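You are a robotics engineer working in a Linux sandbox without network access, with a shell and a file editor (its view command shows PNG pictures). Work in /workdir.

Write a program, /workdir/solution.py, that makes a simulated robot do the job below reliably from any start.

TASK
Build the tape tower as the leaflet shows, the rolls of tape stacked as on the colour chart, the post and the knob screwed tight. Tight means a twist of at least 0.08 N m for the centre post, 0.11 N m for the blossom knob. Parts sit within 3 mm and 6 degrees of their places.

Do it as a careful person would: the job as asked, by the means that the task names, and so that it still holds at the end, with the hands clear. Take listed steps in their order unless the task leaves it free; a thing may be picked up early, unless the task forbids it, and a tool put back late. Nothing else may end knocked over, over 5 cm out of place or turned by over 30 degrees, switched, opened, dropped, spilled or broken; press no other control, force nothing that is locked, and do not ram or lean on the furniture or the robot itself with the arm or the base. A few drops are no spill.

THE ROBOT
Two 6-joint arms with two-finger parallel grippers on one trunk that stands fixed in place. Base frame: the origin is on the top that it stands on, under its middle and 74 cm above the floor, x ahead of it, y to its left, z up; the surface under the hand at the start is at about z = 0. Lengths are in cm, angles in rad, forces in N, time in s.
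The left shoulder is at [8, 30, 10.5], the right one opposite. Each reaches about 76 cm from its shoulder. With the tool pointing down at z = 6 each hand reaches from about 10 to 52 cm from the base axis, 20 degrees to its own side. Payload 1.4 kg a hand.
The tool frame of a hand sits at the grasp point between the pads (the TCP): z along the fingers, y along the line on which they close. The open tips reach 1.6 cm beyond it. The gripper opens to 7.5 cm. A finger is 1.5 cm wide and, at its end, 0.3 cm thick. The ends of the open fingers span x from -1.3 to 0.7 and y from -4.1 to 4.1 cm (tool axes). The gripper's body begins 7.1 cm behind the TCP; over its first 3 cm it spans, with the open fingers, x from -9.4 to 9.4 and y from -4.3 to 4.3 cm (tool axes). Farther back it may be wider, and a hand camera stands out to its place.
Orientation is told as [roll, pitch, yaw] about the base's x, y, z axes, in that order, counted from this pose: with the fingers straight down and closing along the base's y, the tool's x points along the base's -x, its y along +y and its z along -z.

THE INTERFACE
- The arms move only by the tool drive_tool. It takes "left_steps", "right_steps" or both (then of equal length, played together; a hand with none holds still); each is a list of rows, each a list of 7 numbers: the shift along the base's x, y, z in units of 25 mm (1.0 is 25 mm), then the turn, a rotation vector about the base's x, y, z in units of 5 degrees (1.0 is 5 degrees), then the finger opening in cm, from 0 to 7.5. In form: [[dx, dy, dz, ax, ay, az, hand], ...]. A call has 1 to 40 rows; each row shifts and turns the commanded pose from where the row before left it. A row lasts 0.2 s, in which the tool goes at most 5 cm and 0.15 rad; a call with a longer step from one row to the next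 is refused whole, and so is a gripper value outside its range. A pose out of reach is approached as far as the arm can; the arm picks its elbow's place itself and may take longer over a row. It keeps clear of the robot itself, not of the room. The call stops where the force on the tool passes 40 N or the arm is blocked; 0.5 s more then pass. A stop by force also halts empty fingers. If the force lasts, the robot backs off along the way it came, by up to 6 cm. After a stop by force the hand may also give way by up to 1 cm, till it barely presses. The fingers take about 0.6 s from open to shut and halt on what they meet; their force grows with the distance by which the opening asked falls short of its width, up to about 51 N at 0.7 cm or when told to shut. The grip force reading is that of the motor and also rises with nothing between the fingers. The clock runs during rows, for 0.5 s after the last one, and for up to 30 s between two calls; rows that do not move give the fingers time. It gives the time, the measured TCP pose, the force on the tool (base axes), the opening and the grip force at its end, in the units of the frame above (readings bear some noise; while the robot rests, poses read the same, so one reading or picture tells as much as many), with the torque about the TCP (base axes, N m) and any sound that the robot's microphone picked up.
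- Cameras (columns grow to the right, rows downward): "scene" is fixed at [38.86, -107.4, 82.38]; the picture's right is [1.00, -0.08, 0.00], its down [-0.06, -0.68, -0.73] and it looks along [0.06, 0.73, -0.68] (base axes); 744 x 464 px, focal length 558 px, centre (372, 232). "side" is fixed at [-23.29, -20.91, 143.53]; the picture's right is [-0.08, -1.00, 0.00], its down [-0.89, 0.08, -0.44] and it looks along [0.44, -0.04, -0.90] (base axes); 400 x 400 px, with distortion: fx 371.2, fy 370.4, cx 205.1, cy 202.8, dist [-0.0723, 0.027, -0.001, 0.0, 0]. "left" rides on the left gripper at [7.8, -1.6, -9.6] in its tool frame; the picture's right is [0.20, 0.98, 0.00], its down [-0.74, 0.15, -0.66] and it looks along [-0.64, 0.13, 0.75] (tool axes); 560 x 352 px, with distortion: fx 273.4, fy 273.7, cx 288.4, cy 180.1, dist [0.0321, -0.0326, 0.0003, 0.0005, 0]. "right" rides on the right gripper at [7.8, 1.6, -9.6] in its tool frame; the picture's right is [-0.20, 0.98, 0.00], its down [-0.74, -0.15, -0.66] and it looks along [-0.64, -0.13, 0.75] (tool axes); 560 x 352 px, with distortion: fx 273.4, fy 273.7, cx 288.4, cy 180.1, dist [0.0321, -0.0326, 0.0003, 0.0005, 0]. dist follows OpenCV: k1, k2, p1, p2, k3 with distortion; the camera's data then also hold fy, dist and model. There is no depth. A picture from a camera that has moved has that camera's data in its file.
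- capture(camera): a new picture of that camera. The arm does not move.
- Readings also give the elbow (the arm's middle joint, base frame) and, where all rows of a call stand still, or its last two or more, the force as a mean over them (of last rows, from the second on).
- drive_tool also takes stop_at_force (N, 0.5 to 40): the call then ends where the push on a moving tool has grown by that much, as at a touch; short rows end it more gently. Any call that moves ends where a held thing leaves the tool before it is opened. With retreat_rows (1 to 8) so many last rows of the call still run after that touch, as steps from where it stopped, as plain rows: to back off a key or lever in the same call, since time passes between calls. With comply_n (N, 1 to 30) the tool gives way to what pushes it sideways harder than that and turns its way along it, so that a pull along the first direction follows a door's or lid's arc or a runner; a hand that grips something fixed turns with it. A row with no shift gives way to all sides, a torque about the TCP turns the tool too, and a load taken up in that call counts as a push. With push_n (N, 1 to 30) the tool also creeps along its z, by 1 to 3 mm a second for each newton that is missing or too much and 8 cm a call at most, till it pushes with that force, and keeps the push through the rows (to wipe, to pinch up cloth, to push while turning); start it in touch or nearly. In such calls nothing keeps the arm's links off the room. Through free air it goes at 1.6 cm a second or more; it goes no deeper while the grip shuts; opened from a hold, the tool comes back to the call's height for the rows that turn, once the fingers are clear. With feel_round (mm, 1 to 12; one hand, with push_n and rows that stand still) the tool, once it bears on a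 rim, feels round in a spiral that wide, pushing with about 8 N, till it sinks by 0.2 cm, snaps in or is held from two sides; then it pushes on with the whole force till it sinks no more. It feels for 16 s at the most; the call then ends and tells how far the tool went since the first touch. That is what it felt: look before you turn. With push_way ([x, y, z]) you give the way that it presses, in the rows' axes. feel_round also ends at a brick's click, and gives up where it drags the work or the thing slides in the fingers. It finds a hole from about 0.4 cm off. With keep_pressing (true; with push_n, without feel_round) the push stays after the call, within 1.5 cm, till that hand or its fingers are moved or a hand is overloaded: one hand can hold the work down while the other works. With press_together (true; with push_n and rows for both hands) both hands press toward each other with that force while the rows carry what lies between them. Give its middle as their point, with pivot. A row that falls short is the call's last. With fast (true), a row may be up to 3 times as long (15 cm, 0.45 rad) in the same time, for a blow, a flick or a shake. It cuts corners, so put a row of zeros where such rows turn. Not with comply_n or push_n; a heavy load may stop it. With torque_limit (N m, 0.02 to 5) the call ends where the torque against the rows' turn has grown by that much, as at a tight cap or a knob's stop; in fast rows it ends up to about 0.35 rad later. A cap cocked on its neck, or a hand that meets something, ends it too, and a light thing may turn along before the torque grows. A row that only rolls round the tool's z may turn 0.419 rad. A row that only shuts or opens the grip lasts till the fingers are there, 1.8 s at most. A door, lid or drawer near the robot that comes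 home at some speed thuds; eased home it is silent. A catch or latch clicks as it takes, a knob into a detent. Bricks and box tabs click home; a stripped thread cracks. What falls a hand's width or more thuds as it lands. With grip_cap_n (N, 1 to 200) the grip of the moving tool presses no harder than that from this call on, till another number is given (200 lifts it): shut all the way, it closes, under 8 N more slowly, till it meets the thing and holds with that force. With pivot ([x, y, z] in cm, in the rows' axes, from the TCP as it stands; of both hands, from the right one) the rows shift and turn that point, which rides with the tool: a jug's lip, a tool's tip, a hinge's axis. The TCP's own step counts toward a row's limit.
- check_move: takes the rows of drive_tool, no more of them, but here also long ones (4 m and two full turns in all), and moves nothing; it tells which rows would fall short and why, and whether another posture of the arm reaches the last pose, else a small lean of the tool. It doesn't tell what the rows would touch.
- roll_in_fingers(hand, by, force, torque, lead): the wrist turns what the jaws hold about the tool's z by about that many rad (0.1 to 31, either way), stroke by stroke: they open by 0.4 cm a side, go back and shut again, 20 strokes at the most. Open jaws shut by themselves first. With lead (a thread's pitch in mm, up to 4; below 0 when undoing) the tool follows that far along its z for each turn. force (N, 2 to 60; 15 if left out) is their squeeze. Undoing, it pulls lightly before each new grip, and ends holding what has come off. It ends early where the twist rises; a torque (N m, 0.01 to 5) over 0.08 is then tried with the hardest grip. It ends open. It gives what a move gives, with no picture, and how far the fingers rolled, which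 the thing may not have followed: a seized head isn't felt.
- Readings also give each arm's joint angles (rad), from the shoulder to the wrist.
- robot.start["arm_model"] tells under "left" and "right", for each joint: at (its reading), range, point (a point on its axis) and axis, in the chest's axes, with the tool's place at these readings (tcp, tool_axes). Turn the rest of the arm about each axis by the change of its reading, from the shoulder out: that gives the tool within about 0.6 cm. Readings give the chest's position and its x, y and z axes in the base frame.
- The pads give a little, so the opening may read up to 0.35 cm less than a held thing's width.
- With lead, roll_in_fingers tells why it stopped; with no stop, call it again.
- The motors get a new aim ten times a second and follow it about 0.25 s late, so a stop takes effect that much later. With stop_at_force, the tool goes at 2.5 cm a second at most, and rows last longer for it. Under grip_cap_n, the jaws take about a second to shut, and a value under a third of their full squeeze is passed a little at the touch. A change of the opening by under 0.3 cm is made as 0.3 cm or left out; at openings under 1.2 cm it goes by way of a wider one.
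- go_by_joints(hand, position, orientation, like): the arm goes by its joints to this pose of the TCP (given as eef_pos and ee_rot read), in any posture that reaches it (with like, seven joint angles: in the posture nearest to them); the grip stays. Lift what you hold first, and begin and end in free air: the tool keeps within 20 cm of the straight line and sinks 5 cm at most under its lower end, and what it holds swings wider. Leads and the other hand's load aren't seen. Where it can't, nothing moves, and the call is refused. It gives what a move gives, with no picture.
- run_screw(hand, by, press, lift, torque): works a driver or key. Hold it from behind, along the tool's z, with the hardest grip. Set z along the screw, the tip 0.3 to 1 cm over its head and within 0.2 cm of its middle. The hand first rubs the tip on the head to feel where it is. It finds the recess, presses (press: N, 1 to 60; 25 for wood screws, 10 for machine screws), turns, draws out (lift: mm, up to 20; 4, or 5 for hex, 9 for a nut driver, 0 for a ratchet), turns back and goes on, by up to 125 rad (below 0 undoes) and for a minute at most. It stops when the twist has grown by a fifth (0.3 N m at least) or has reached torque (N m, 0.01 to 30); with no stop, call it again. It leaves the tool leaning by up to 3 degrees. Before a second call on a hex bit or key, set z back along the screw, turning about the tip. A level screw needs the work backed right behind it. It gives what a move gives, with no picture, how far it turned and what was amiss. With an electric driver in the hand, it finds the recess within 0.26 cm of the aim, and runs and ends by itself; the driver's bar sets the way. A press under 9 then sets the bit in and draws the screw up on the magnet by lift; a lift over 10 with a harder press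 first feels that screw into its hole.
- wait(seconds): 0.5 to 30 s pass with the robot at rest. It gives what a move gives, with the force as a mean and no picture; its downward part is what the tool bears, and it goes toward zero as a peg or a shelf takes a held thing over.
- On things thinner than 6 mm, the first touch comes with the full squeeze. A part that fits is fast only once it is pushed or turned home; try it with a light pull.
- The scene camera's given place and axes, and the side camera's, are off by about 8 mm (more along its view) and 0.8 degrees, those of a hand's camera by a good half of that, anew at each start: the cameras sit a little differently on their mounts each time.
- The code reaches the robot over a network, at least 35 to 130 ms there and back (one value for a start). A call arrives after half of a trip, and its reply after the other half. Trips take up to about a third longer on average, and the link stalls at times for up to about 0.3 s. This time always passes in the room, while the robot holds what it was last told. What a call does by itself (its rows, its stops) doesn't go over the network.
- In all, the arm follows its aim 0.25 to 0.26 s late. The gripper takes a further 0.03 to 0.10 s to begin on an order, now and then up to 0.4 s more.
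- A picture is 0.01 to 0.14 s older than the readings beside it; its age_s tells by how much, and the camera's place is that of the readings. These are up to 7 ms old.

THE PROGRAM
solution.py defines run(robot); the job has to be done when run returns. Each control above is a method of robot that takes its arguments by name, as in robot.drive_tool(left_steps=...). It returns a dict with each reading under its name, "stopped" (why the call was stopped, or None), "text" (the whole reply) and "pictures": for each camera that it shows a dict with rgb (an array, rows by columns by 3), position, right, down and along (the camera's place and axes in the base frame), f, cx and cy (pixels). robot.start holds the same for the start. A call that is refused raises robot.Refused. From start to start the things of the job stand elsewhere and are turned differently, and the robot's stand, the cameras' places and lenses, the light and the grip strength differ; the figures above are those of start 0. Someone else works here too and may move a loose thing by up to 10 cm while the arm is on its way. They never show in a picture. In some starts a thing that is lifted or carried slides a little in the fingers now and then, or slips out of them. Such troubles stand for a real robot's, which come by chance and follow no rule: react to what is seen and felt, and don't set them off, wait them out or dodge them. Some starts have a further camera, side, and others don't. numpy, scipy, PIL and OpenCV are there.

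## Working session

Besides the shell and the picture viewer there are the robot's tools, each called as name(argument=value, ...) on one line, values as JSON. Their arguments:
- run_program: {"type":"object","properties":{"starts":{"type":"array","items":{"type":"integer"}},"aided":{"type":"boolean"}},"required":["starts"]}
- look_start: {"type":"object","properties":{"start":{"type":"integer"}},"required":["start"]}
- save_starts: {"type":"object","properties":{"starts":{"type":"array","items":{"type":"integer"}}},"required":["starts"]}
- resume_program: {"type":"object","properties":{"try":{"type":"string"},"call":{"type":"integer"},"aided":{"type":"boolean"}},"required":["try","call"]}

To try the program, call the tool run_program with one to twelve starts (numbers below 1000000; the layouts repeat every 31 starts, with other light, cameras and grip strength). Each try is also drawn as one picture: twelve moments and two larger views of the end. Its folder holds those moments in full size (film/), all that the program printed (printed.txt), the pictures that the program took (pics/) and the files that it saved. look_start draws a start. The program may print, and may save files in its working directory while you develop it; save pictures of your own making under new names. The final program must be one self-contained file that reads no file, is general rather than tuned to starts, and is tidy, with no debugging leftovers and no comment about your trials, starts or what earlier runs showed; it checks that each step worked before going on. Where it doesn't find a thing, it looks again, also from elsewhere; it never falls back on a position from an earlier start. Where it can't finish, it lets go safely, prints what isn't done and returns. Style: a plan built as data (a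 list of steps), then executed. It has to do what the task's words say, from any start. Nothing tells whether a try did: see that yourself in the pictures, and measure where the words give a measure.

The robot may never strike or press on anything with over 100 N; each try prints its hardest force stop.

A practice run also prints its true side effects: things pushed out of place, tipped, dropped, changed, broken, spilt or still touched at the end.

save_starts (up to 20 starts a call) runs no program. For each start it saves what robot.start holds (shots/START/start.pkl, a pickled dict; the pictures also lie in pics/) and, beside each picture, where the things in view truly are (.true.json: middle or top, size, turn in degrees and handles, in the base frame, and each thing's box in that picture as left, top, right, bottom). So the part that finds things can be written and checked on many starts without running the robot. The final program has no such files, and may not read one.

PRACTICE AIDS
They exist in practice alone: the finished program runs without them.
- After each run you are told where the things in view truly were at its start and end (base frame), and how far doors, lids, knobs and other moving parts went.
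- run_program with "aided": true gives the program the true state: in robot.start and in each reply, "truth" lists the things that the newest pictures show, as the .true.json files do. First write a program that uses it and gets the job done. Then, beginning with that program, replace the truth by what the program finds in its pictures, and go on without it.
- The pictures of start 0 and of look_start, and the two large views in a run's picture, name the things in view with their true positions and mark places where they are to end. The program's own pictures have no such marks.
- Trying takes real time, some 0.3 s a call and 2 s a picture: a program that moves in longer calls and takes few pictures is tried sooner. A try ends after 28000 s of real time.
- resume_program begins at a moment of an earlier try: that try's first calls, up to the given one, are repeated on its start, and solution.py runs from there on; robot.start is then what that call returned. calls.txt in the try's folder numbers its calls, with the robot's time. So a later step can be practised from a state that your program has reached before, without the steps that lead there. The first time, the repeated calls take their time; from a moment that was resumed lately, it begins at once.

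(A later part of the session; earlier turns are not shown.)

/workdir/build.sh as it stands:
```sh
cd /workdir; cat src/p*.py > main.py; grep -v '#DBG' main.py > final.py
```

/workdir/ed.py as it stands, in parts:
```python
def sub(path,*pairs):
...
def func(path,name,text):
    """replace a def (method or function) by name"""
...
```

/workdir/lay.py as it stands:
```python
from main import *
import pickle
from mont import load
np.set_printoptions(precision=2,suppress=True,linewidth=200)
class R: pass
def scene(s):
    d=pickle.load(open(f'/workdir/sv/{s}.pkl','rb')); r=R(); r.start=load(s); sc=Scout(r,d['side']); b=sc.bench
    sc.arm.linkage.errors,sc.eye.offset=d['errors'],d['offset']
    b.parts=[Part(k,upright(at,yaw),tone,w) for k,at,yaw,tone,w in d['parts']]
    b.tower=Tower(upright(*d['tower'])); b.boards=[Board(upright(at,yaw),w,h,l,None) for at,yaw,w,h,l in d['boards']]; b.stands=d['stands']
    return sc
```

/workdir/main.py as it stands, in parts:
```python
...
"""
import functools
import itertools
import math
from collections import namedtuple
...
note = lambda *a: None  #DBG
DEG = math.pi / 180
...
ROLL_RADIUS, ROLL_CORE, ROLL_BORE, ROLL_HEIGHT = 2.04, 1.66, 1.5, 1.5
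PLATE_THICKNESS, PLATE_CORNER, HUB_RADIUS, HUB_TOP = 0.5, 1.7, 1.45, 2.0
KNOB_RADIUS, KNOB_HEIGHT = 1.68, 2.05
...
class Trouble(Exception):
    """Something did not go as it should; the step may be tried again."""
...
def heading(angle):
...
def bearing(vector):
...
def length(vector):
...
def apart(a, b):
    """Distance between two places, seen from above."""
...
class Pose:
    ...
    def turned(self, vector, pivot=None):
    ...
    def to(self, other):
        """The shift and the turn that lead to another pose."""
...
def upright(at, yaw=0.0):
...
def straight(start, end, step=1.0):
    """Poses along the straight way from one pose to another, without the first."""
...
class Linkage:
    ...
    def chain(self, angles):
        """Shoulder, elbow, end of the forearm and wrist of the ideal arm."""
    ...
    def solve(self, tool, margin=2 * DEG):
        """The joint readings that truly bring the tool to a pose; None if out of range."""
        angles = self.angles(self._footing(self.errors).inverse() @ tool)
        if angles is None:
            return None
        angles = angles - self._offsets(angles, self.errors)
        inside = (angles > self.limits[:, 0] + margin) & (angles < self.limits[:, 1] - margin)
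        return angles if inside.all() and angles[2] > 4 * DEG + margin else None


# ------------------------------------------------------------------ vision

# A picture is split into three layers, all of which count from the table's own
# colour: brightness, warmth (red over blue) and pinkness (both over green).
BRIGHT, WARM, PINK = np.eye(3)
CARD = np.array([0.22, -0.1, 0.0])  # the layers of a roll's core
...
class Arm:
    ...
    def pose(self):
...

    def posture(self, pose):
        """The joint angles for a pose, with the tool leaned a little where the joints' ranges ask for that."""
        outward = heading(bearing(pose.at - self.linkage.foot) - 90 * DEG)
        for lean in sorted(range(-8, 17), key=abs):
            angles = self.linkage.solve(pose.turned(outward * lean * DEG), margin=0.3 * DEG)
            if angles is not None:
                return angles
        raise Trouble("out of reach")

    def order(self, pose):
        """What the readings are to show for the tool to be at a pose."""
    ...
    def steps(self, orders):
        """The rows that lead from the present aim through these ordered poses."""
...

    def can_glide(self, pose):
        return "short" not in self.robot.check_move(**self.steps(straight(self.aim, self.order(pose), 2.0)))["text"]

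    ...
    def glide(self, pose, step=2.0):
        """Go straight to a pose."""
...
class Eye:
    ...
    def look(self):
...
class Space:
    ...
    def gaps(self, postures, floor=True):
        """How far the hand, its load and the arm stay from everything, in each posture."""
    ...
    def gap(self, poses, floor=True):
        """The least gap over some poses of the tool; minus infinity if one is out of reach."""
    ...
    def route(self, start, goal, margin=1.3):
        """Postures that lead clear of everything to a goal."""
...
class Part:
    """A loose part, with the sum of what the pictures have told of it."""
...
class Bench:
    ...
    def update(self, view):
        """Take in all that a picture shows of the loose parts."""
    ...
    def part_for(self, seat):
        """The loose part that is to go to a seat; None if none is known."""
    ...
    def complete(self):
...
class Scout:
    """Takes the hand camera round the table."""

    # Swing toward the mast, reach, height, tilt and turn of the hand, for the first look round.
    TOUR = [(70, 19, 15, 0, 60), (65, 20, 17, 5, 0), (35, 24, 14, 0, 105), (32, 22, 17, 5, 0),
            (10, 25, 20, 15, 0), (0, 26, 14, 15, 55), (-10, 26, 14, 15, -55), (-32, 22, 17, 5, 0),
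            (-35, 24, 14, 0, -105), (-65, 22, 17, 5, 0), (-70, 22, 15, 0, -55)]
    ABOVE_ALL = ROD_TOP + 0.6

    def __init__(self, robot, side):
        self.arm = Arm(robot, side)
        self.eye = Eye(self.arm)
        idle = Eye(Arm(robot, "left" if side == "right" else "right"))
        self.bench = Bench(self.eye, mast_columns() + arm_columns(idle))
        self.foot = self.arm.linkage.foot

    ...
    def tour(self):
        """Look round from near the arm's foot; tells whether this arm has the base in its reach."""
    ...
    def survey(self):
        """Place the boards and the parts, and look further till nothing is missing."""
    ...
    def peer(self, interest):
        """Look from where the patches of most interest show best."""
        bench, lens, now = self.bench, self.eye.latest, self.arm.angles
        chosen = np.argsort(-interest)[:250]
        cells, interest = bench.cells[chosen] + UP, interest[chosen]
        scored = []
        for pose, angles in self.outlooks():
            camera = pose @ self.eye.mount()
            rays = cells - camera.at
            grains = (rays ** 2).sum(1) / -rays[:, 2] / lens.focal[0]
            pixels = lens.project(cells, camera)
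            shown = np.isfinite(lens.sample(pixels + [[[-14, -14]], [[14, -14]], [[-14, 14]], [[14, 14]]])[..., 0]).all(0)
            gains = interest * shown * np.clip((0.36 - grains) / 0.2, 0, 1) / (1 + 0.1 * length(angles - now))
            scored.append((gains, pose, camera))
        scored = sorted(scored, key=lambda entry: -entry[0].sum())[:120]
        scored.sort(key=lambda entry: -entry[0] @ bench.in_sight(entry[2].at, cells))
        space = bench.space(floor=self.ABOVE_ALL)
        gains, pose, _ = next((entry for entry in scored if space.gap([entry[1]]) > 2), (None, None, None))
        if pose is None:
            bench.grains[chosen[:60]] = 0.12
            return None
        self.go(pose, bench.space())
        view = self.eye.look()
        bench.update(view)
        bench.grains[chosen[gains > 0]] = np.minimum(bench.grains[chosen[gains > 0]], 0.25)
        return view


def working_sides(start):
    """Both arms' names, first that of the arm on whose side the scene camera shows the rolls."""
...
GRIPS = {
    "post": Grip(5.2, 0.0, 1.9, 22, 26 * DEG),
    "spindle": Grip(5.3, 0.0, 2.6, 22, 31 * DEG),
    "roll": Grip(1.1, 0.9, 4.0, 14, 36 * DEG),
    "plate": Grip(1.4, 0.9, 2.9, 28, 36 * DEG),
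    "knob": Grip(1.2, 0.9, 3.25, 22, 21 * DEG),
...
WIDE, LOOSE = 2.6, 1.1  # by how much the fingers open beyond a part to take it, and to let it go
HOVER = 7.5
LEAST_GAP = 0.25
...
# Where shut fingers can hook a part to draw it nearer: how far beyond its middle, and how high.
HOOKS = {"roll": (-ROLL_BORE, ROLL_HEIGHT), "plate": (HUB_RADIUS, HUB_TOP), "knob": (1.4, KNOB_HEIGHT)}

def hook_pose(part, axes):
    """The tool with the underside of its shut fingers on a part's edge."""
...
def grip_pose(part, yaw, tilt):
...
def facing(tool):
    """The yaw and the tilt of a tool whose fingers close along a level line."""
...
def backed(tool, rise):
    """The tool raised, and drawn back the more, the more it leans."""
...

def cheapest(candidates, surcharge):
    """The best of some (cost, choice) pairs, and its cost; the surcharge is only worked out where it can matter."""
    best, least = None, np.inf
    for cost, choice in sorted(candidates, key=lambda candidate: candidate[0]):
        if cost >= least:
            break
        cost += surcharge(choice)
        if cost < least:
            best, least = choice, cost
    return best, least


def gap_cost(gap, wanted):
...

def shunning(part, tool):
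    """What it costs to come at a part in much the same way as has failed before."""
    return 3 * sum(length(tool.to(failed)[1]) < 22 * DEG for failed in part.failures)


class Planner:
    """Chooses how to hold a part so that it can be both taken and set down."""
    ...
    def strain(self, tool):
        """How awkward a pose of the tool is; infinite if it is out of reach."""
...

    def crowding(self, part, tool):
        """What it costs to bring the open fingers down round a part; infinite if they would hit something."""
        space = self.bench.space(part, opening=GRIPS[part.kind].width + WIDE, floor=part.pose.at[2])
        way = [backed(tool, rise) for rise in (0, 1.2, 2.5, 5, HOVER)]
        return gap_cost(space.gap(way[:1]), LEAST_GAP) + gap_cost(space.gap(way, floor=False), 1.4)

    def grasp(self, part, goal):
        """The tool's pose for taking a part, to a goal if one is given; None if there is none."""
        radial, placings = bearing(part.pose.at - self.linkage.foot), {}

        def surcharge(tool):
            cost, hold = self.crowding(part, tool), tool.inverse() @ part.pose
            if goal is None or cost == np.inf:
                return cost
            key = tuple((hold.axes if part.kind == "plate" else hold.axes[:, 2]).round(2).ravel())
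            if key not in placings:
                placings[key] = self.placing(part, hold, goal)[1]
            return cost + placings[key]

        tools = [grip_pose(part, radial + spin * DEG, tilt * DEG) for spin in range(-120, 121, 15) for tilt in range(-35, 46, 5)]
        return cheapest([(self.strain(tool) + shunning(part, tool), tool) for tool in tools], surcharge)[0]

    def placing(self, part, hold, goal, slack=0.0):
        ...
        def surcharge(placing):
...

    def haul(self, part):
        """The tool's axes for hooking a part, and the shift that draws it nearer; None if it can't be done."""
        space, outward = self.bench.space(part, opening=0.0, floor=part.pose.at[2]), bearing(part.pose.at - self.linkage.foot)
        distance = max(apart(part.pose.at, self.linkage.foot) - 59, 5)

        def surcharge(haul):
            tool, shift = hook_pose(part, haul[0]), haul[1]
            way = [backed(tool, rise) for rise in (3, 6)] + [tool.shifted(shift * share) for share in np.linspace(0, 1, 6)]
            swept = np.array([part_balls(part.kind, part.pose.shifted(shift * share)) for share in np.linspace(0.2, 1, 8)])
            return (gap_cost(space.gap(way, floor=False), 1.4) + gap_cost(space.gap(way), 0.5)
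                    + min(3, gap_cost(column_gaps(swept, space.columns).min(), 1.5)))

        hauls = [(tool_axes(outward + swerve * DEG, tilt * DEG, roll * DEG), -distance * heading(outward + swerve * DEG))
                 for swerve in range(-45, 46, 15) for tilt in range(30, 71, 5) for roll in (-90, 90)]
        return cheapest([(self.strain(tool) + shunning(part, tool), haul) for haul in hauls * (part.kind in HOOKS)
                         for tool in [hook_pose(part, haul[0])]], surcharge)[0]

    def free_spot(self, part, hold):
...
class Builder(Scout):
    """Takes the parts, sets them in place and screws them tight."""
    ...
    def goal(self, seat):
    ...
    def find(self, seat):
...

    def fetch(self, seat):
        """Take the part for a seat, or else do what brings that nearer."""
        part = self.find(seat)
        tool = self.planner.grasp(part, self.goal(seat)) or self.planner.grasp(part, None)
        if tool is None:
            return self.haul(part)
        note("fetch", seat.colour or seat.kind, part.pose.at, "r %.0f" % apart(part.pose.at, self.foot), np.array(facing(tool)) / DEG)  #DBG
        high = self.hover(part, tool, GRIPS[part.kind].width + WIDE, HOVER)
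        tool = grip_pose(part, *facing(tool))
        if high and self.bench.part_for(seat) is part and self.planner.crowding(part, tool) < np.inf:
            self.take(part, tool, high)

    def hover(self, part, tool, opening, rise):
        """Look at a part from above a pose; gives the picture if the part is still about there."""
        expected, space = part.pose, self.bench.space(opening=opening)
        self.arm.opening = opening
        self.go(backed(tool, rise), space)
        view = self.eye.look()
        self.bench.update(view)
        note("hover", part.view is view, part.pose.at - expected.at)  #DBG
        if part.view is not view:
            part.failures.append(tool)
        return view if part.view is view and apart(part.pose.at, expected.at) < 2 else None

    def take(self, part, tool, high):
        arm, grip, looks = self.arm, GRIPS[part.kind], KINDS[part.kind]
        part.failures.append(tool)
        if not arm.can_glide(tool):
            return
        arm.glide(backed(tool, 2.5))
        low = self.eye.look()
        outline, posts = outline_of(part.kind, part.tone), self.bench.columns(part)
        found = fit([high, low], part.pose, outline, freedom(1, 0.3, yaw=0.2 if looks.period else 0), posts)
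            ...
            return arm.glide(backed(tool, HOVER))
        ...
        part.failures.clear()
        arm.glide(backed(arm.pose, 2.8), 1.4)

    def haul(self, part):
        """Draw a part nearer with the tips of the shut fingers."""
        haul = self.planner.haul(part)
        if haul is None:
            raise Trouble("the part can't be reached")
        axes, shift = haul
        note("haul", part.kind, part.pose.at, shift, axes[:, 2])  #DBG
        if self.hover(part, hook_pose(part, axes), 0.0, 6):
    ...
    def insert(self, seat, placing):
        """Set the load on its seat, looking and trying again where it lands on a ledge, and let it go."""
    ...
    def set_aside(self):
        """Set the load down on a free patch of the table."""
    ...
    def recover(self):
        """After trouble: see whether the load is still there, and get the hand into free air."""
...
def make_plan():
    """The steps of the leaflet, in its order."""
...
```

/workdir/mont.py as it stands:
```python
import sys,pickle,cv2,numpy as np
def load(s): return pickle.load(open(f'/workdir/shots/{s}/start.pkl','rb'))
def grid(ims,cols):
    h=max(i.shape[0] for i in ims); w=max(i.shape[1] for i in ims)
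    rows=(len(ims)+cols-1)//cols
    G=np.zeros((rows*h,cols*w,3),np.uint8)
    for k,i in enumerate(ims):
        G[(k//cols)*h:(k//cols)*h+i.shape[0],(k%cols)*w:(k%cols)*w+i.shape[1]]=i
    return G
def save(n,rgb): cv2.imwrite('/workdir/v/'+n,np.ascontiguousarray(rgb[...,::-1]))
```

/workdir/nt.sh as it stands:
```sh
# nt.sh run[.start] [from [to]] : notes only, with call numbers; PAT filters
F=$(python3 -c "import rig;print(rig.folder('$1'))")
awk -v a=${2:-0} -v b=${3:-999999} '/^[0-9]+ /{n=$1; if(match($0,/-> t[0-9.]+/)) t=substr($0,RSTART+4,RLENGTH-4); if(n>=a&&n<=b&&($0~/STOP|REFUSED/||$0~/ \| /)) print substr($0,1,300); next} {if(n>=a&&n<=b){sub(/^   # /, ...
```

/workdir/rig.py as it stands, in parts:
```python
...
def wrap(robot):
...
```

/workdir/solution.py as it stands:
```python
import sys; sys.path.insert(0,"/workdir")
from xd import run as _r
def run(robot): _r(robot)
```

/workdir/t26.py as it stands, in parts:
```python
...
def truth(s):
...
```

```bash
cd /workdir && export OMP_NUM_THREADS=1 OPENBLAS_NUM_THREADS=1 && cat > /tmp/e.py <<'EOF'
from ed import *
sub('p1','import functools\n','import functools\nimport heapq\n',
'''        return angles if inside.all() and angles[2] > 4 * DEG + margin else None
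''','''        return angles if inside.all() and angles[2] > 4 * DEG + margin else None

    def posture(self, tool):
        """The same, with the tool leaned a little where the joints' ranges ask for that."""
        sideways = heading(bearing(tool.at - self.foot) - 90 * DEG)
        tries = (self.solve(tool.turned(sideways * lean * DEG), 0.3 * DEG) for lean in sorted(range(-8, 17), key=abs))
        return next((angles for angles in tries if angles is not None), None)
''')
func('p3','posture','''    def posture(self, pose):
        angles = self.linkage.posture(pose)
        if angles is None:
            raise Trouble("out of reach")
        return angles
''')
func('p3','can_glide','''    def can_pass(self, orders):
        """Whether the robot would let the arm go through these ordered poses."""
        return "short" not in self.robot.check_move(**self.steps(orders))["text"]
''')
func('p4','gap','''    def gap(self, poses, floor=True, exact=True):
        """The least gap over some poses of the tool; minus infinity if one is out of reach."""
        postures = [self.linkage.solve(pose) if exact else self.linkage.posture(pose) for pose in poses]
        return -np.inf if any(angles is None for angles in postures) else self.gaps(postures, floor).min()
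''')
func('p7','cheapest','''def ranked(candidates, surcharge):
    """The choices of some (cost, choice) pairs with their whole costs, the cheapest first.

    A choice's surcharge is only worked out once it can matter.
    """
    queue = sorted((cost, k, False, choice) for k, (cost, choice) in enumerate(candidates))
    while queue and queue[0][0] < np.inf:
        cost, k, whole, choice = heapq.heappop(queue)
        if whole:
            yield choice, cost
        else:
            heapq.heappush(queue, (cost + surcharge(choice), k, True, choice))


def cheapest(candidates, surcharge):
    return next(ranked(candidates, surcharge), (None, np.inf))
''')
func('p7','shunning','''def shunning(part, tool):
    """What it costs to come at a part in much the same way as has failed before."""
    failures = sum(length(tool.to(failed)[1]) < 22 * DEG for failed in part.failures)
    return 3 * failures if failures < 4 else np.inf
''')
func('p7','crowding','''    def crowding(self, part, tool):
        """What it costs to bring the open fingers down round a part; infinite if they would hit something."""
        space = self.bench.space(part, opening=GRIPS[part.kind].width + WIDE, floor=part.pose.at[2])
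        if min(space.gap([tool]), space.gap([backed(tool, 2.5)])) < LEAST_GAP:
            return np.inf
        return gap_cost(space.gap([backed(tool, rise) for rise in (0, 1.2, 2.5, 5, HOVER)], floor=False, exact=False), 1.4)
''')
sub('p7','''    def grasp(self, part, goal):
        """The tool's pose for taking a part, to a goal if one is given; None if there is none."""''',
'''    def grasps(self, part, goal):
        """The tool's poses for taking a part, to a goal if one is given, the best first."""''',
'''        return cheapest([(self.strain(tool) + shunning(part, tool), tool) for tool in tools], surcharge)[0]
''','''        return (tool for tool, _ in ranked([(self.strain(tool) + shunning(part, tool), tool) for tool in tools], surcharge))
''',
'''    def haul(self, part):
        """The tool's axes for hooking a part, and the shift that draws it nearer; None if it can't be done."""''',
'''    def hauls(self, part):
        """The tool's axes for hooking a part, each with the shift that draws it nearer, the best first."""''',
'''        return cheapest([(self.strain(tool) + shunning(part, tool), haul) for haul in hauls * (part.kind in HOOKS)
                         for tool in [hook_pose(part, haul[0])]], surcharge)[0]
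''','''        costs = [self.strain(tool) + shunning(part, tool) for axes, _ in hauls for tool in [hook_pose(part, axes)]]
        return (haul for haul, _ in ranked(zip(costs, hauls), surcharge))
''')
sub('p7','''HOOKS = {"roll": (-ROLL_BORE, ROLL_HEIGHT), "plate": (HUB_RADIUS, HUB_TOP), "knob": (1.4, KNOB_HEIGHT)}''',
'''HOOKS = {"roll": (-ROLL_BORE, ROLL_HEIGHT), "plate": (HUB_RADIUS, HUB_TOP), "knob": (1.4, KNOB_HEIGHT)}''')
func('p8','fetch','''    def fetch(self, seat):
        """Take the part for a seat, or else do what brings that nearer."""
        part = self.find(seat)
        opening = GRIPS[part.kind].width + WIDE
        tools = itertools.chain(*(itertools.islice(self.planner.grasps(part, goal), 25) for goal in (self.goal(seat), None)))
        tool = next((tool for tool in tools if self.can_come_at(tool, opening, HOVER)), None)
        if tool is None:
            return self.haul(part)
        note("fetch", seat.colour or seat.kind, part.pose.at, "r %.0f" % apart(part.pose.at, self.foot), np.array(facing(tool)) / DEG)  #DBG
        high = self.hover(part, tool, opening, HOVER)
        tool = grip_pose(part, *facing(tool))
        if high and self.bench.part_for(seat) is part:
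            part.failures.append(tool)
            if self.planner.crowding(part, tool) < np.inf and self.arm.can_pass(straight(self.arm.aim, self.arm.order(tool), 2)):
                self.take(part, tool, high)

    def can_come_at(self, tool, opening, rise):
        """Whether there is a way to above a pose, and the robot lets the hand down from there."""
        arm, space = self.arm, self.bench.space(opening=opening)
        arm.opening = opening
        try:
            way = space.route(arm.angles, arm.posture(backed(tool, rise)))
        except Trouble:
            return False
        orders = [arm.linkage.tool(angles) for angles in way[::-4][::-1]]
        return arm.can_pass(orders + [arm.order(backed(tool, rise / 2)), arm.order(tool)])
''')
sub('p8','''        part.failures.append(tool)
        if not arm.can_glide(tool):
            return
        arm.glide(backed(tool, 2.5))''','''        arm.glide(backed(tool, 2.5))''',
'''        arm.glide(backed(arm.pose, 2.8), 1.4)''','''        arm.glide(backed(arm.pose, 4), 1.5)''',
'''        haul = self.planner.haul(part)
        if haul is None:
            raise Trouble("the part can't be reached")
        axes, shift = haul
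''','''        hauls = itertools.islice(self.planner.hauls(part), 25) if part.kind in HOOKS else ()
        axes, shift = next((haul for haul in hauls if self.can_come_at(hook_pose(part, haul[0]), 0.0, 6)), (None, None))
        if axes is None:
            part.failures.clear()
            raise Trouble("the part can't be reached")
''')
sub('p6','''    TOUR = [(70, 19, 15, 0, 60), (65, 20, 17, 5, 0), (35, 24, 14, 0, 105), (32, 22, 17, 5, 0),
            (10, 25, 20, 15, 0), (0, 26, 14, 15, 55), (-10, 26, 14, 15, -55), (-32, 22, 17, 5, 0),
            (-35, 24, 14, 0, -105), (-65, 22, 17, 5, 0), (-70, 22, 15, 0, -55)]''',
'''    TOUR = [(70, 19, 15, 0, 60), (65, 20, 17, 5, 0), (35, 24, 14, 0, 105), (32, 22, 17, 5, 0),
            (38, 18, 14, 0, -112), (10, 25, 20, 15, 0), (0, 26, 14, 15, 55), (-10, 26, 14, 15, -55),
            (-38, 18, 14, 0, 112), (-32, 22, 17, 5, 0), (-35, 24, 14, 0, -105), (-65, 22, 17, 5, 0),
            (-70, 22, 15, 0, -55)]''',
'''        bench.grains[chosen[gains > 0]] = np.minimum(bench.grains[chosen[gains > 0]], 0.25)
''','''        tried = chosen[gains > 0]
        bench.grains[tried] = np.minimum(bench.grains[tried], np.minimum(before[tried], 0.38) / 2 + 0.06)
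''',
'''        view = self.eye.look()
        bench.update(view)
        tried''','''        view, before = self.eye.look(), bench.grains.copy()
        bench.update(view)
        tried''')
EOF
PYTHONPATH=/workdir python3 /tmp/e.py; sh build.sh; cat > xe.py <<'EOF'
import sys; sys.path.insert(0,'/workdir')
import main,rig,numpy as np,traceback
from main import *
np.set_printoptions(precision=2,suppress=True,linewidth=200)
def run(robot):
    """experiment: only bring the far (or very near) parts in"""
    r=robot if isinstance(robot,rig.Tape) else rig.wrap(robot); main.note=r.note
    b=Builder(r,working_sides(r.start)[0]); b.tour(); b.survey()
    r.note('SURVEY',b.bench.complete(),len(b.bench.parts))
    seats=[s.seat for s in make_plan() if s.action is Builder.install]
    for part in sorted(b.bench.parts,key=lambda p:apart(p.pose.at,b.foot)):
        if 9.7<apart(part.pose.at,b.foot)<61: continue
        seat=next((s for s in seats if s.kind==part.kind and (s.kind!='roll' or b.bench.part_for(s) is part)),None)
        if seat is None: continue
        if seat.kind=='spindle': part.weight*=1000
        r.note('PART',seat.colour or seat.kind,part.pose.at,'r %.1f'%apart(part.pose.at,b.foot))
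        for k in range(6):
            try:
                b.fetch(seat)
                if b.load:
                    for _ in range(3):
                        if b.load: b.set_aside()
                    r.note('STAGED'); break
            except (Trouble,r.Refused) as t:
                r.note('TROUBLE',t)
                if 'reached' in str(t): break
                b.recover()
EOF
printf 'import sys; sys.path.insert(0,"/workdir")\nfrom xe import run as _r\ndef run(robot): _r(robot)\n' > solution.py
cat > t19.py <<'EOF'
from lay import *
import sys,time
for s in map(int,sys.argv[1:]):
    sc=scene(s); b=sc.bench; P=Planner(b); out=[]; t=time.time()
    if s==5: b.parts.append(Part('spindle',upright([13.7,34.6,0])))
    for part in b.parts:
        r=apart(part.pose.at,sc.foot)
        if 11<r<60: continue
        g=next(P.grasps(part,None),None); h=None if g or part.kind not in HOOKS else next(P.hauls(part),None)
        out.append('%s@%.0f:%s'%(part.kind,r,'t%.0f'%(facing(g)[1]/DEG) if g else 'haul t%.0f'%(math.acos(-h[0][2,2])/DEG) if h else 'NONE'))
    print(s,' | '.join(out),'%.0fs'%(time.time()-t),flush=True)
EOF
python3 t19.py 0 1 2 4 5 6 7 8 9 10 11 12 13 14 16 17 18 20 22 23 25 27 28 29 30
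```

```text
0 plate@65:t45 0s
1 plate@64:t45 0s
2 plate@64:t45 | roll@65:haul t55 0s
4 knob@64:t45 0s
5 spindle@9:t-20 0s
6 roll@10:t-5 0s
7 roll@66:haul t55 0s
8 knob@62:t40 0s
9 roll@66:t45 | spindle@74:NONE 0s
10 plate@61:t35 | roll@62:haul t40 0s
11 roll@66:haul t55 0s
12 roll@64:t45 | roll@63:t40 0s
13 roll@69:haul t50 0s
14 plate@67:haul t50 | roll@63:t40 1s
16 roll@10:t-5 0s
17 roll@9:t-10 0s
18 spindle@65:t45 | roll@61:haul t40 | roll@76:NONE 0s
20 plate@67:haul t55 0s
22 plate@63:t40 | roll@60:t35 0s
23 knob@60:t35 0s
25 plate@61:t35 | roll@65:t45 0s
27 roll@64:t45 | roll@70:haul t50 | roll@66:t45 0s
28 roll@69:haul t50 0s
29 plate@69:haul t60 0s
30 roll@67:haul t60 0s
```

```bash
cd /workdir && export OMP_NUM_THREADS=1 OPENBLAS_NUM_THREADS=1 && python3 - <<'EOF'
from t26 import *
for s in range(31):
    sc=scene(s)
    for c,t in truth(s).items():
        if apart(c,sc.foot)>65: print(s,t['name'],c[0],c[1],'r %.1f other %.1f'%(apart(c,sc.foot),apart(c,sc.foot*[1,-1,1])))
EOF
python3 top.py 9 18 29
```

```text
0 pink top plate 72.7 -39.1 r 67.3 other 96.0
1 pink top plate 71.1 -30.1 r 65.1 other 88.6
2 pink tape roll 68.6 -54.2 r 67.1 other 104.9
2 pink top plate 71.6 -26.1 r 65.7 other 86.3
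7 purple tape roll 72.9 25.4 r 67.1 other 86.9
9 wooden spindle 82.6 37.1 r 76.9 other 101.8
9 yellow tape roll 75.7 38.4 r 70.2 other 97.6
11 brown tape roll 73.3 -39.4 r 68.0 other 96.7
13 green tape roll 73.3 -47.5 r 69.5 other 102.6
14 pink top plate 72.0 -38.6 r 66.6 other 95.2
18 wooden spindle 72.0 35.5 r 66.2 other 93.0
18 yellow tape roll 82.4 35.0 r 76.6 other 100.3
20 pink top plate 73.7 -44.5 r 69.2 other 100.7
25 green tape roll 68.2 -51.6 r 65.9 other 102.6
27 black tape roll 71.5 34.8 r 65.7 other 92.1
27 purple tape roll 74.3 43.7 r 69.7 other 100.5
28 blue tape roll 75.7 -39.0 r 70.3 other 98.1
29 pink top plate 75.6 -40.9 r 70.5 other 99.4
30 orange tape roll 72.1 -46.4 r 68.1 other 101.0
```

run_program(starts=[13,20,27,5,29,4])

```text
start 13: the program ran to its end; ended at 333 s after 128 calls; force stops 0; side effects: none; picture: runs/034_start13/film.png
truly, at the start (base frame, cm): wooden spindle middle [54.6, -25.4, 3.8], turned -140.0 degrees; wooden spindle middle [58.5, -13.0, 3.8], turned -71.0 degrees; wooden spindle middle [39.9, -4.8, 3.8], turned 70.0 degrees; red tape roll middle [28.0, -15.5, 0.8], turned -92.0 degrees; orange tape roll middle [52.0, -37.2, 0.8], turned 137.0 degrees; yellow tape roll middle [25.5, -30.1, 0.8], turned -87.0 degrees; white tape roll middle [53.2, -8.3, 0.8], turned 108.0 degrees; blue tape roll middle [33.1, -43.6, 0.8], turned 55.0 degrees; teal tape roll middle [36.6, -9.9, 0.8], turned -119.0 degrees; green tape roll middle [73.3, -47.5, 0.8], turned -39.0 degrees; grey tape roll middle [18.5, -11.0, 0.8], turned 84.0 degrees; black tape roll middle [29.6, 8.4, 0.8], turned -7.0 degrees; brown tape roll middle [47.4, -52.5, 0.8], turned 86.0 degrees; purple tape roll middle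 [17.3, -21.6, 0.8], turned 38.0 degrees; pink tape roll middle [55.9, -47.7, 0.8], turned 153.0 degrees; pink top plate middle [65.9, -30.4, 1.0], turned 133.0 degrees
truly, at the end (base frame, cm): wooden spindle middle [54.6, -25.4, 3.8], turned -140.0 degrees; wooden spindle middle [58.5, -13.0, 3.8], turned -71.0 degrees; wooden spindle middle [39.9, -4.8, 3.8], turned 70.0 degrees; red tape roll middle [28.0, -15.5, 0.8], turned -92.0 degrees; orange tape roll middle [52.0, -37.2, 0.8], turned 137.0 degrees; yellow tape roll middle [25.5, -30.1, 0.8], turned -87.0 degrees; white tape roll middle [53.2, -8.3, 0.8], turned 108.0 degrees; blue tape roll middle [33.1, -43.6, 0.8], turned 55.0 degrees; teal tape roll middle [36.6, -9.9, 0.8], turned -119.0 degrees; green tape roll middle [66.6, -43.1, 2.1], turned 41.0 degrees; grey tape roll middle [18.5, -11.0, 0.8], turned 84.0 degrees; black tape roll middle [29.6, 8.4, 0.8], turned -7.0 degrees; brown tape roll middle [47.4, -52.5, 0.8], turned 86.0 degrees; purple tape roll middle [17.3, -21.6, 0.8], turned 38.0 degrees; pink tape roll middle [55.9, -47.7, 0.8], turned 153.0 degrees; pink top plate middle [65.9, -30.4, 1.0], turned 133.0 degrees

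start 20: the program ran to its end; ended at 131 s after 61 calls; force stops 0; side effects: none; picture: runs/034_start20/film.png
truly, at the start (base frame, cm): wooden spindle middle [28.1, 9.6, 3.8], turned -61.0 degrees; wooden spindle middle [61.1, -18.8, 3.8], turned 131.0 degrees; wooden spindle middle [30.9, -11.9, 3.8], turned 159.0 degrees; red tape roll middle [32.9, -35.3, 0.8], turned -145.0 degrees; orange tape roll middle [65.7, -33.6, 0.8], turned 48.0 degrees; yellow tape roll middle [24.6, -18.2, 0.8], turned -19.0 degrees; white tape roll middle [59.9, -26.9, 0.8], turned 169.0 degrees; blue tape roll middle [54.2, -11.2, 0.8], turned -62.0 degrees; teal tape roll middle [21.8, -30.5, 0.8], turned -68.0 degrees; green tape roll middle [52.7, -36.7, 0.8], turned 37.0 degrees; grey tape roll middle [37.4, -2.1, 0.8], turned 76.0 degrees; black tape roll middle [19.3, -10.2, 0.8], turned 135.0 degrees; brown tape roll middle [41.4, -54.7, 0.8], turned 170.0 degrees; purple tape roll middle [25.8, -5.0, 0.8], turned -121.0 degrees; pink tape roll middle [26.2, -38.4, 0.8], turned -25.0 degrees; pink top plate middle [73.7, -44.5, 1.0], turned 65.0 degrees
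truly, at the end (base frame, cm): wooden spindle middle [28.1, 9.6, 3.8], turned -61.0 degrees; wooden spindle middle [61.1, -18.8, 3.8], turned 131.0 degrees; wooden spindle middle [30.9, -11.9, 3.8], turned 159.0 degrees; red tape roll middle [32.9, -35.3, 0.8], turned -145.0 degrees; orange tape roll middle [65.7, -33.6, 0.8], turned 48.0 degrees; yellow tape roll middle [24.6, -18.2, 0.8], turned -19.0 degrees; white tape roll middle [59.9, -26.9, 0.8], turned 169.0 degrees; blue tape roll middle [54.2, -11.2, 0.8], turned -62.0 degrees; teal tape roll middle [21.8, -30.5, 0.8], turned -68.0 degrees; green tape roll middle [52.7, -36.7, 0.8], turned 37.0 degrees; grey tape roll middle [37.4, -2.1, 0.8], turned 76.0 degrees; black tape roll middle [19.3, -10.2, 0.8], turned 135.0 degrees; brown tape roll middle [41.4, -54.7, 0.8], turned 170.0 degrees; purple tape roll middle [25.8, -5.0, 0.8], turned -121.0 degrees; pink tape roll middle [26.2, -38.4, 0.8], turned -25.0 degrees; pink top plate middle [43.4, -44.0, 1.0], turned 46.0 degrees

start 27: the program ran to its end; ended at 1010 s after 386 calls; force stops 0; side effects: tower roll purple is still touched; picture: runs/034_start27/film.png
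truly, at the start (base frame, cm): wooden spindle middle [61.4, 41.1, 3.8], turned -115.0 degrees; wooden spindle middle [62.1, 33.2, 3.8], turned -3.0 degrees; wooden spindle middle [60.4, 25.1, 3.8], turned 37.0 degrees; red tape roll middle [65.1, 52.9, 0.8], turned -115.0 degrees; orange tape roll middle [35.9, 9.5, 0.8], turned 85.0 degrees; yellow tape roll middle [48.1, 33.8, 0.8], turned -168.0 degrees; white tape roll middle [26.5, 25.7, 0.8], turned 111.0 degrees; blue tape roll middle [20.5, 9.4, 0.8], turned 1.0 degrees; teal tape roll middle [34.9, 46.5, 0.8], turned -85.0 degrees; green tape roll middle [4.9, 9.9, 0.8], turned 156.0 degrees; grey tape roll middle [38.4, 39.0, 0.8], turned -146.0 degrees; black tape roll middle [71.5, 34.8, 0.8], turned 94.0 degrees; brown tape roll middle [18.8, -8.9, 0.8], turned -19.0 degrees; purple tape roll middle [74.3, 43.7, 0.8], turned 36.0 degrees; pink tape roll middle [51.5, 13.3, 0.8], turned -134.0 degrees; pink top plate middle [31.4, -12.3, 1.0], turned 151.0 degrees
truly, at the end (base frame, cm): wooden spindle middle [61.4, 41.1, 3.8], turned -115.0 degrees; wooden spindle middle [62.1, 33.2, 3.8], turned -3.0 degrees; wooden spindle middle [60.4, 25.1, 3.8], turned 37.0 degrees; red tape roll middle [30.8, 16.2, 0.8], turned -92.0 degrees; orange tape roll middle [35.9, 9.5, 0.8], turned 85.0 degrees; yellow tape roll middle [48.1, 33.8, 0.8], turned -168.0 degrees; white tape roll middle [26.5, 25.7, 0.8], turned 111.0 degrees; blue tape roll middle [20.5, 9.4, 0.8], turned 1.0 degrees; teal tape roll middle [34.9, 46.5, 0.8], turned -85.0 degrees; green tape roll middle [4.9, 9.9, 0.8], turned 156.0 degrees; grey tape roll middle [38.4, 39.0, 0.8], turned -146.0 degrees; black tape roll middle [49.5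, 16.3, 2.1], turned 57.0 degrees; brown tape roll middle [18.8, -8.9, 0.8], turned -19.0 degrees; purple tape roll middle [36.9, 9.7, 13.8], turned 70.0 degrees; pink tape roll middle [51.5, 13.3, 0.8], turned -134.0 degrees; pink top plate middle [31.4, -12.3, 1.0], turned 151.0 degrees

start 5: the program ran to its end; ended at 86 s after 35 calls; force stops 0; side effects: none; picture: runs/034_start5/film.png
truly, at the start (base frame, cm): wooden spindle middle [33.3, 48.1, 3.8], turned -61.0 degrees; wooden spindle middle [44.7, 50.8, 3.8], turned -41.0 degrees; red tape roll middle [10.7, 50.7, 0.8], turned -50.0 degrees; orange tape roll middle [22.0, 4.8, 0.8], turned 176.0 degrees; yellow tape roll middle [32.4, 73.9, 0.8], turned -5.0 degrees; white tape roll middle [2.1, 17.7, 0.8], turned 58.0 degrees; blue tape roll middle [23.0, -8.1, 0.8], turned -46.0 degrees; teal tape roll middle [22.7, 59.7, 0.8], turned -174.0 degrees; green tape roll middle [22.6, 12.0, 0.8], turned -59.0 degrees; grey tape roll middle [21.7, 67.2, 0.8], turned 67.0 degrees; black tape roll middle [43.4, 29.9, 0.8], turned 7.0 degrees; brown tape roll middle [35.2, -10.0, 0.8], turned -33.0 degrees; purple tape roll middle [13.9, 21.1, 0.8], turned -131.0 degrees; pink tape roll middle [43.2, 22.7, 0.8], turned -95.0 degrees; pink top plate middle [40.7, 6.4, 1.0], turned 80.0 degrees; centre post middle [43.6, 16.8, 4.9], turned -75.0 degrees
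truly, at the end (base frame, cm): wooden spindle middle [33.3, 48.1, 3.8], turned -61.0 degrees; wooden spindle middle [44.7, 50.8, 3.8], turned -41.0 degrees; wooden spindle middle [13.7, 34.6, 3.8], turned -71.0 degrees; red tape roll middle [10.7, 50.7, 0.8], turned -50.0 degrees; orange tape roll middle [22.0, 4.8, 0.8], turned 176.0 degrees; yellow tape roll middle [32.4, 73.9, 0.8], turned -5.0 degrees; white tape roll middle [2.1, 17.7, 0.8], turned 58.0 degrees; blue tape roll middle [23.0, -8.1, 0.8], turned -46.0 degrees; teal tape roll middle [22.7, 59.7, 0.8], turned -174.0 degrees; green tape roll middle [22.6, 12.0, 0.8], turned -59.0 degrees; grey tape roll middle [21.7, 67.2, 0.8], turned 67.0 degrees; black tape roll middle [43.4, 29.9, 0.8], turned 7.0 degrees; brown tape roll middle [35.2, -10.0, 0.8], turned -33.0 degrees; purple tape roll middle [13.9, 21.1, 0.8], turned -131.0 degrees; pink tape roll middle [43.2, 22.7, 0.8], turned -95.0 degrees; pink top plate middle [40.7, 6.4, 1.0], turned 80.0 degrees

start 29: the program ran to its end; ended at 133 s after 70 calls; force stops 0; side effects: none; picture: runs/034_start29/film.png
truly, at the start (base frame, cm): wooden spindle middle [38.0, -38.0, 3.8], turned 71.0 degrees; wooden spindle middle [47.9, -6.2, 3.8], turned -4.0 degrees; wooden spindle middle [22.7, 3.8, 3.8], turned 66.0 degrees; red tape roll middle [10.0, 0.8, 0.8], turned 164.0 degrees; orange tape roll middle [48.2, -32.4, 0.8], turned 137.0 degrees; yellow tape roll middle [27.9, 14.7, 0.8], turned 62.0 degrees; white tape roll middle [62.3, -33.3, 0.8], turned -130.0 degrees; blue tape roll middle [39.4, -53.5, 0.8], turned 91.0 degrees; teal tape roll middle [22.5, -11.4, 0.8], turned -162.0 degrees; green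 tape roll middle [52.6, -15.6, 0.8], turned -15.0 degrees; grey tape roll middle [34.1, 9.7, 0.8], turned -132.0 degrees; black tape roll middle [33.5, -1.8, 0.8], turned 162.0 degrees; brown tape roll middle [47.1, -58.4, 0.8], turned -134.0 degrees; purple tape roll middle [43.4, -41.9, 0.8], turned 103.0 degrees; pink tape roll middle [53.2, -43.6, 0.8], turned 147.0 degrees; pink top plate middle [75.6, -40.9, 1.0], turned 135.0 degrees
truly, at the end (base frame, cm): wooden spindle middle [38.0, -38.0, 3.8], turned 71.0 degrees; wooden spindle middle [47.9, -6.2, 3.8], turned -4.0 degrees; wooden spindle middle [22.7, 3.8, 3.8], turned 66.0 degrees; red tape roll middle [10.0, 0.8, 0.8], turned 164.0 degrees; orange tape roll middle [48.2, -32.4, 0.8], turned 137.0 degrees; yellow tape roll middle [27.9, 14.7, 0.8], turned 62.0 degrees; white tape roll middle [62.3, -33.3, 0.8], turned -130.0 degrees; blue tape roll middle [39.4, -53.5, 0.8], turned 91.0 degrees; teal tape roll middle [22.5, -11.4, 0.8], turned -162.0 degrees; green tape roll middle [52.6, -15.6, 0.8], turned -15.0 degrees; grey tape roll middle [34.1, 9.7, 0.8], turned -132.0 degrees; black tape roll middle [33.5, -1.8, 0.8], turned 162.0 degrees; brown tape roll middle [47.1, -58.4, 0.8], turned -134.0 degrees; purple tape roll middle [43.4, -41.9, 0.8], turned 103.0 degrees; pink tape roll middle [53.2, -43.6, 0.8], turned 147.0 degrees; pink top plate middle [65.8, -45.8, 1.0], turned 108.0 degrees

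start 4: the program ran to its end; ended at 456 s after 163 calls; force stops 0; side effects: tower knob is still touched; picture: runs/034_start4/film.png
truly, at the start (base frame, cm): wooden spindle middle [44.1, 4.6, 3.8], turned -134.0 degrees; wooden spindle middle [55.1, 33.2, 3.8], turned -61.0 degrees; wooden spindle middle [57.0, 45.7, 3.8], turned 137.0 degrees; red tape roll middle [28.4, 40.0, 0.8], turned 116.0 degrees; orange tape roll middle [26.2, 15.2, 0.8], turned -51.0 degrees; yellow tape roll middle [64.2, 34.6, 0.8], turned 171.0 degrees; white tape roll middle [22.6, 27.1, 0.8], turned -98.0 degrees; blue tape roll middle [19.4, -10.8, 0.8], turned -98.0 degrees; teal tape roll middle [37.2, 44.5, 0.8], turned 37.0 degrees; green tape roll middle [3.7, 9.9, 0.8], turned -120.0 degrees; grey tape roll middle [60.8, 27.6, 0.8], turned 83.0 degrees; black tape roll middle [42.7, 53.7, 0.8], turned 98.0 degrees; brown tape roll middle [14.0, 20.6, 0.8], turned -123.0 degrees; purple tape roll middle [59.0, 17.8, 0.8], turned -134.0 degrees; pink tape roll middle [18.4, 10.2, 0.8], turned 148.0 degrees; pink top plate middle [33.8, -1.6, 1.0], turned -142.0 degrees
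truly, at the end (base frame, cm): wooden spindle middle [44.1, 4.6, 3.8], turned -134.0 degrees; wooden spindle middle [55.1, 33.2, 3.8], turned -61.0 degrees; wooden spindle middle [57.0, 45.7, 3.8], turned 137.0 degrees; red tape roll middle [28.4, 40.0, 0.8], turned 116.0 degrees; orange tape roll middle [26.2, 15.2, 0.8], turned -51.0 degrees; yellow tape roll middle [64.2, 34.6, 0.8], turned 171.0 degrees; white tape roll middle [22.6, 27.1, 0.8], turned -98.0 degrees; blue tape roll middle [19.4, -10.8, 0.8], turned -98.0 degrees; teal tape roll middle [37.2, 44.5, 0.8], turned 37.0 degrees; green tape roll middle [3.7, 9.9, 0.8], turned -120.0 degrees; grey tape roll middle [60.8, 27.6, 0.8], turned 83.0 degrees; black tape roll middle [42.7, 53.7, 0.8], turned 98.0 degrees; brown tape roll middle [14.0, 20.6, 0.8], turned -123.0 degrees; purple tape roll middle [59.0, 17.8, 0.8], turned -134.0 degrees; pink tape roll middle [18.4, 10.2, 0.8], turned 148.0 degrees; pink top plate middle [33.8, -1.6, 1.0], turned -142.0 degrees
```

```bash
cd /workdir && for s in 13 20 27 29 4 5; do echo "== $s"; sh nt.sh 34.$s | awk '!(/aside|inhand/ && c++>7)' | head -28 | cut -c1-170; done
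```

```text
== 13
27 SURVEY True 18
27 PART green [73.11 -46.34 0] r 69.1
28 haul roll [73.11 -46.34 0] [-10.05 -.23 0] [.77 .02 -.64]
30 hover True [-.31 .14 0]
37 haul roll [70.74 -46.19 0] [-5.55 5.37 0] [.55 -.53 -.64]
39 hover True [-.03 .15 0]
46 fetch green [62.75 -46.43 0] r 59 [-16.14 30.]
48 hover False [. . .]
72 TROUBLE the part is nowhere to be seen
75 overlook [41.5 -21.39 -.11] 105.6 .81 109
99 TROUBLE the part is nowhere to be seen
102 overlook [41.5 -21.4 -.14] 105.5 .89 119
125 TROUBLE the part is nowhere to be seen
128 overlook [41.53 -21.36 -.16] 105.5 .82 110
== 20
29 SURVEY True 18
29 PART plate [72.57 -42.77 .] r 67.8
30 haul plate [72.57 -42.77 .] [-8.77 -.63 0] [.86 .06 -.5]
32 hover True [-.14 -.02 -.06]
39 fetch plate [64.52 -42.97 -.02] r 60 [2.5 35.]
41 hover True [.08 .05 .]
44 near [.14 .17 .03] .58 112 [-.07 .05 .02] .67 66
47 hold [-.07 -.02 .81]
48 aside [42. -42. .]
50 inhand [-.08 0 .01] [-.1 -.4 1.9] .51 42
61 STAGED
== 27
29 SURVEY True 18
29 PART red [65.28 52.9 0] r 63.6
30 fetch red [65.28 52.9 0] r 64 [21.12 40.]
32 hover True [-.29 .04 0]
35 near [.31 .23 -.34] .80 152 [-.18 -.09 .05] .90 103
38 hold [-.11 . .55]
39 TROUBLE no free place on the table
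42 overlook [41.93 21.89 -.16] 14.9 .89 119
66 TROUBLE the part is nowhere to be seen
68 overlook [41.98 22.08 -.24] 15.2 .92 122
90 TROUBLE the part is nowhere to be seen
92 overlook [42.01 22.04 -.22] 15.1 .91 123
114 TROUBLE the part is nowhere to be seen
116 overlook [41.98 22.11 -.18] 15.3 .90 121
127 drive_tool l=n17 d[-24.47, -30.78, .26] r[-.9, -.1, -90.0] w0.0 -> t359.9 [35.84, 27.02, 18.17] F[1.2, .6, 2.0] T[.0, -.01, -.05] w1.85/0.0 STOP stopped in row 4 (lef
127 TROUBLE stopped in row 4 (left hand): the held thing left the tool; the commanded pose is now the measured one
130 overlook [41.95 21.91 -.21] 14.9 .81 108
133 fetch red [36.35 31.56 0] r 30 [-42.06 15.]
135 hover True [-.15 .15 .21]
138 near [.06 -.11 -.13] .66 126 [.02 -.04 -.03] .84 97
141 hold [-.14 .04 .8]
142 TROUBLE no free place on the table
145 overlook [42.01 22.07 -.23] 15.3 .88 119
145 PART black [71.45 34.92 0] r 65.6
146 fetch black [71.45 34.92 0] r 66 [-10.7 45.]
147 drive_tool l=n16 d[35.21, 19.43, -10.55] r[-13.7, -31.6, 28.0] w6.6 -> t392.9 [65.42, 35.82, 9.77] F[.5, .1, .5] T[.04, .04, .02] w6.61/0.1 | heard: thud
148 hover True [-.12 .08 0]
151 near [.17 .13 -.27] .49 94 [0 -.23 -.06] .77 89
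== 29
27 SURVEY True 18
27 PART plate [71.84 -40.62 0] r 66.7
28 haul plate [71.84 -40.62 0] [-7.66 -.78 0] [.81 .08 -.57]
30 hover True [1.2 .06 -.27]
37 fetch plate [66.08 -39.73 -.13] r 61 [-24.2 35.]
39 hover False [. . .]
40 fetch plate [66.08 -39.73 -.13] r 61 [5.8 35.]
42 hover False [. . .]
43 fetch plate [66.08 -39.73 -.13] r 61 [-24.2 35.]
45 hover True [1.66 1.22 .13]
46 fetch plate [67.74 -38.51 0] r 62 [7.16 40.]
48 hover True [-.15 -.16 0]
51 near [.19 .05 -.24] .44 79 [.01 . -.01] .64 63
54 hold [.08 -.11 .87]
55 aside [63. -45. .]
57 inhand [.21 -.07 -.01] [-.1 0 -.3] .62 56 [.24 -.07 -.03] [-.1 -.2 -.4] .60 55
70 STAGED
== 4
27 SURVEY True 18
27 PART knob [70.42 35.04 .] r 64.6
28 fetch knob [70.42 35.04 .] r 65 [-10.53 45.]
30 hover True [-.16 .36 0]
33 near [.69 -.04 -.34] .53 69 [-.1 -.12 -.01] .65 42
36 hold [-.12 . .71]
37 TROUBLE no free place on the table
40 overlook [41.61 21.15 -.17] 14.2 .87 116
65 TROUBLE the part is nowhere to be seen
67 overlook [41.67 21.29 -.21] 14.5 .89 118
89 TROUBLE the part is nowhere to be seen
91 overlook [41.63 21.23 -.24] 14.5 .84 112
113 TROUBLE the part is nowhere to be seen
115 overlook [41.62 21.21 -.2] 14.3 .87 117
137 TROUBLE the part is nowhere to be seen
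139 overlook [41.63 21.26 -.21] 14.4 .86 114
161 TROUBLE the part is nowhere to be seen
163 overlook [41.63 21.26 -.2] 14.4 .88 117
== 5
27 SURVEY True 18
27 PART spindle [13.71 34.69 .] r 9.0
35 TROUBLE the part can't be reached
```

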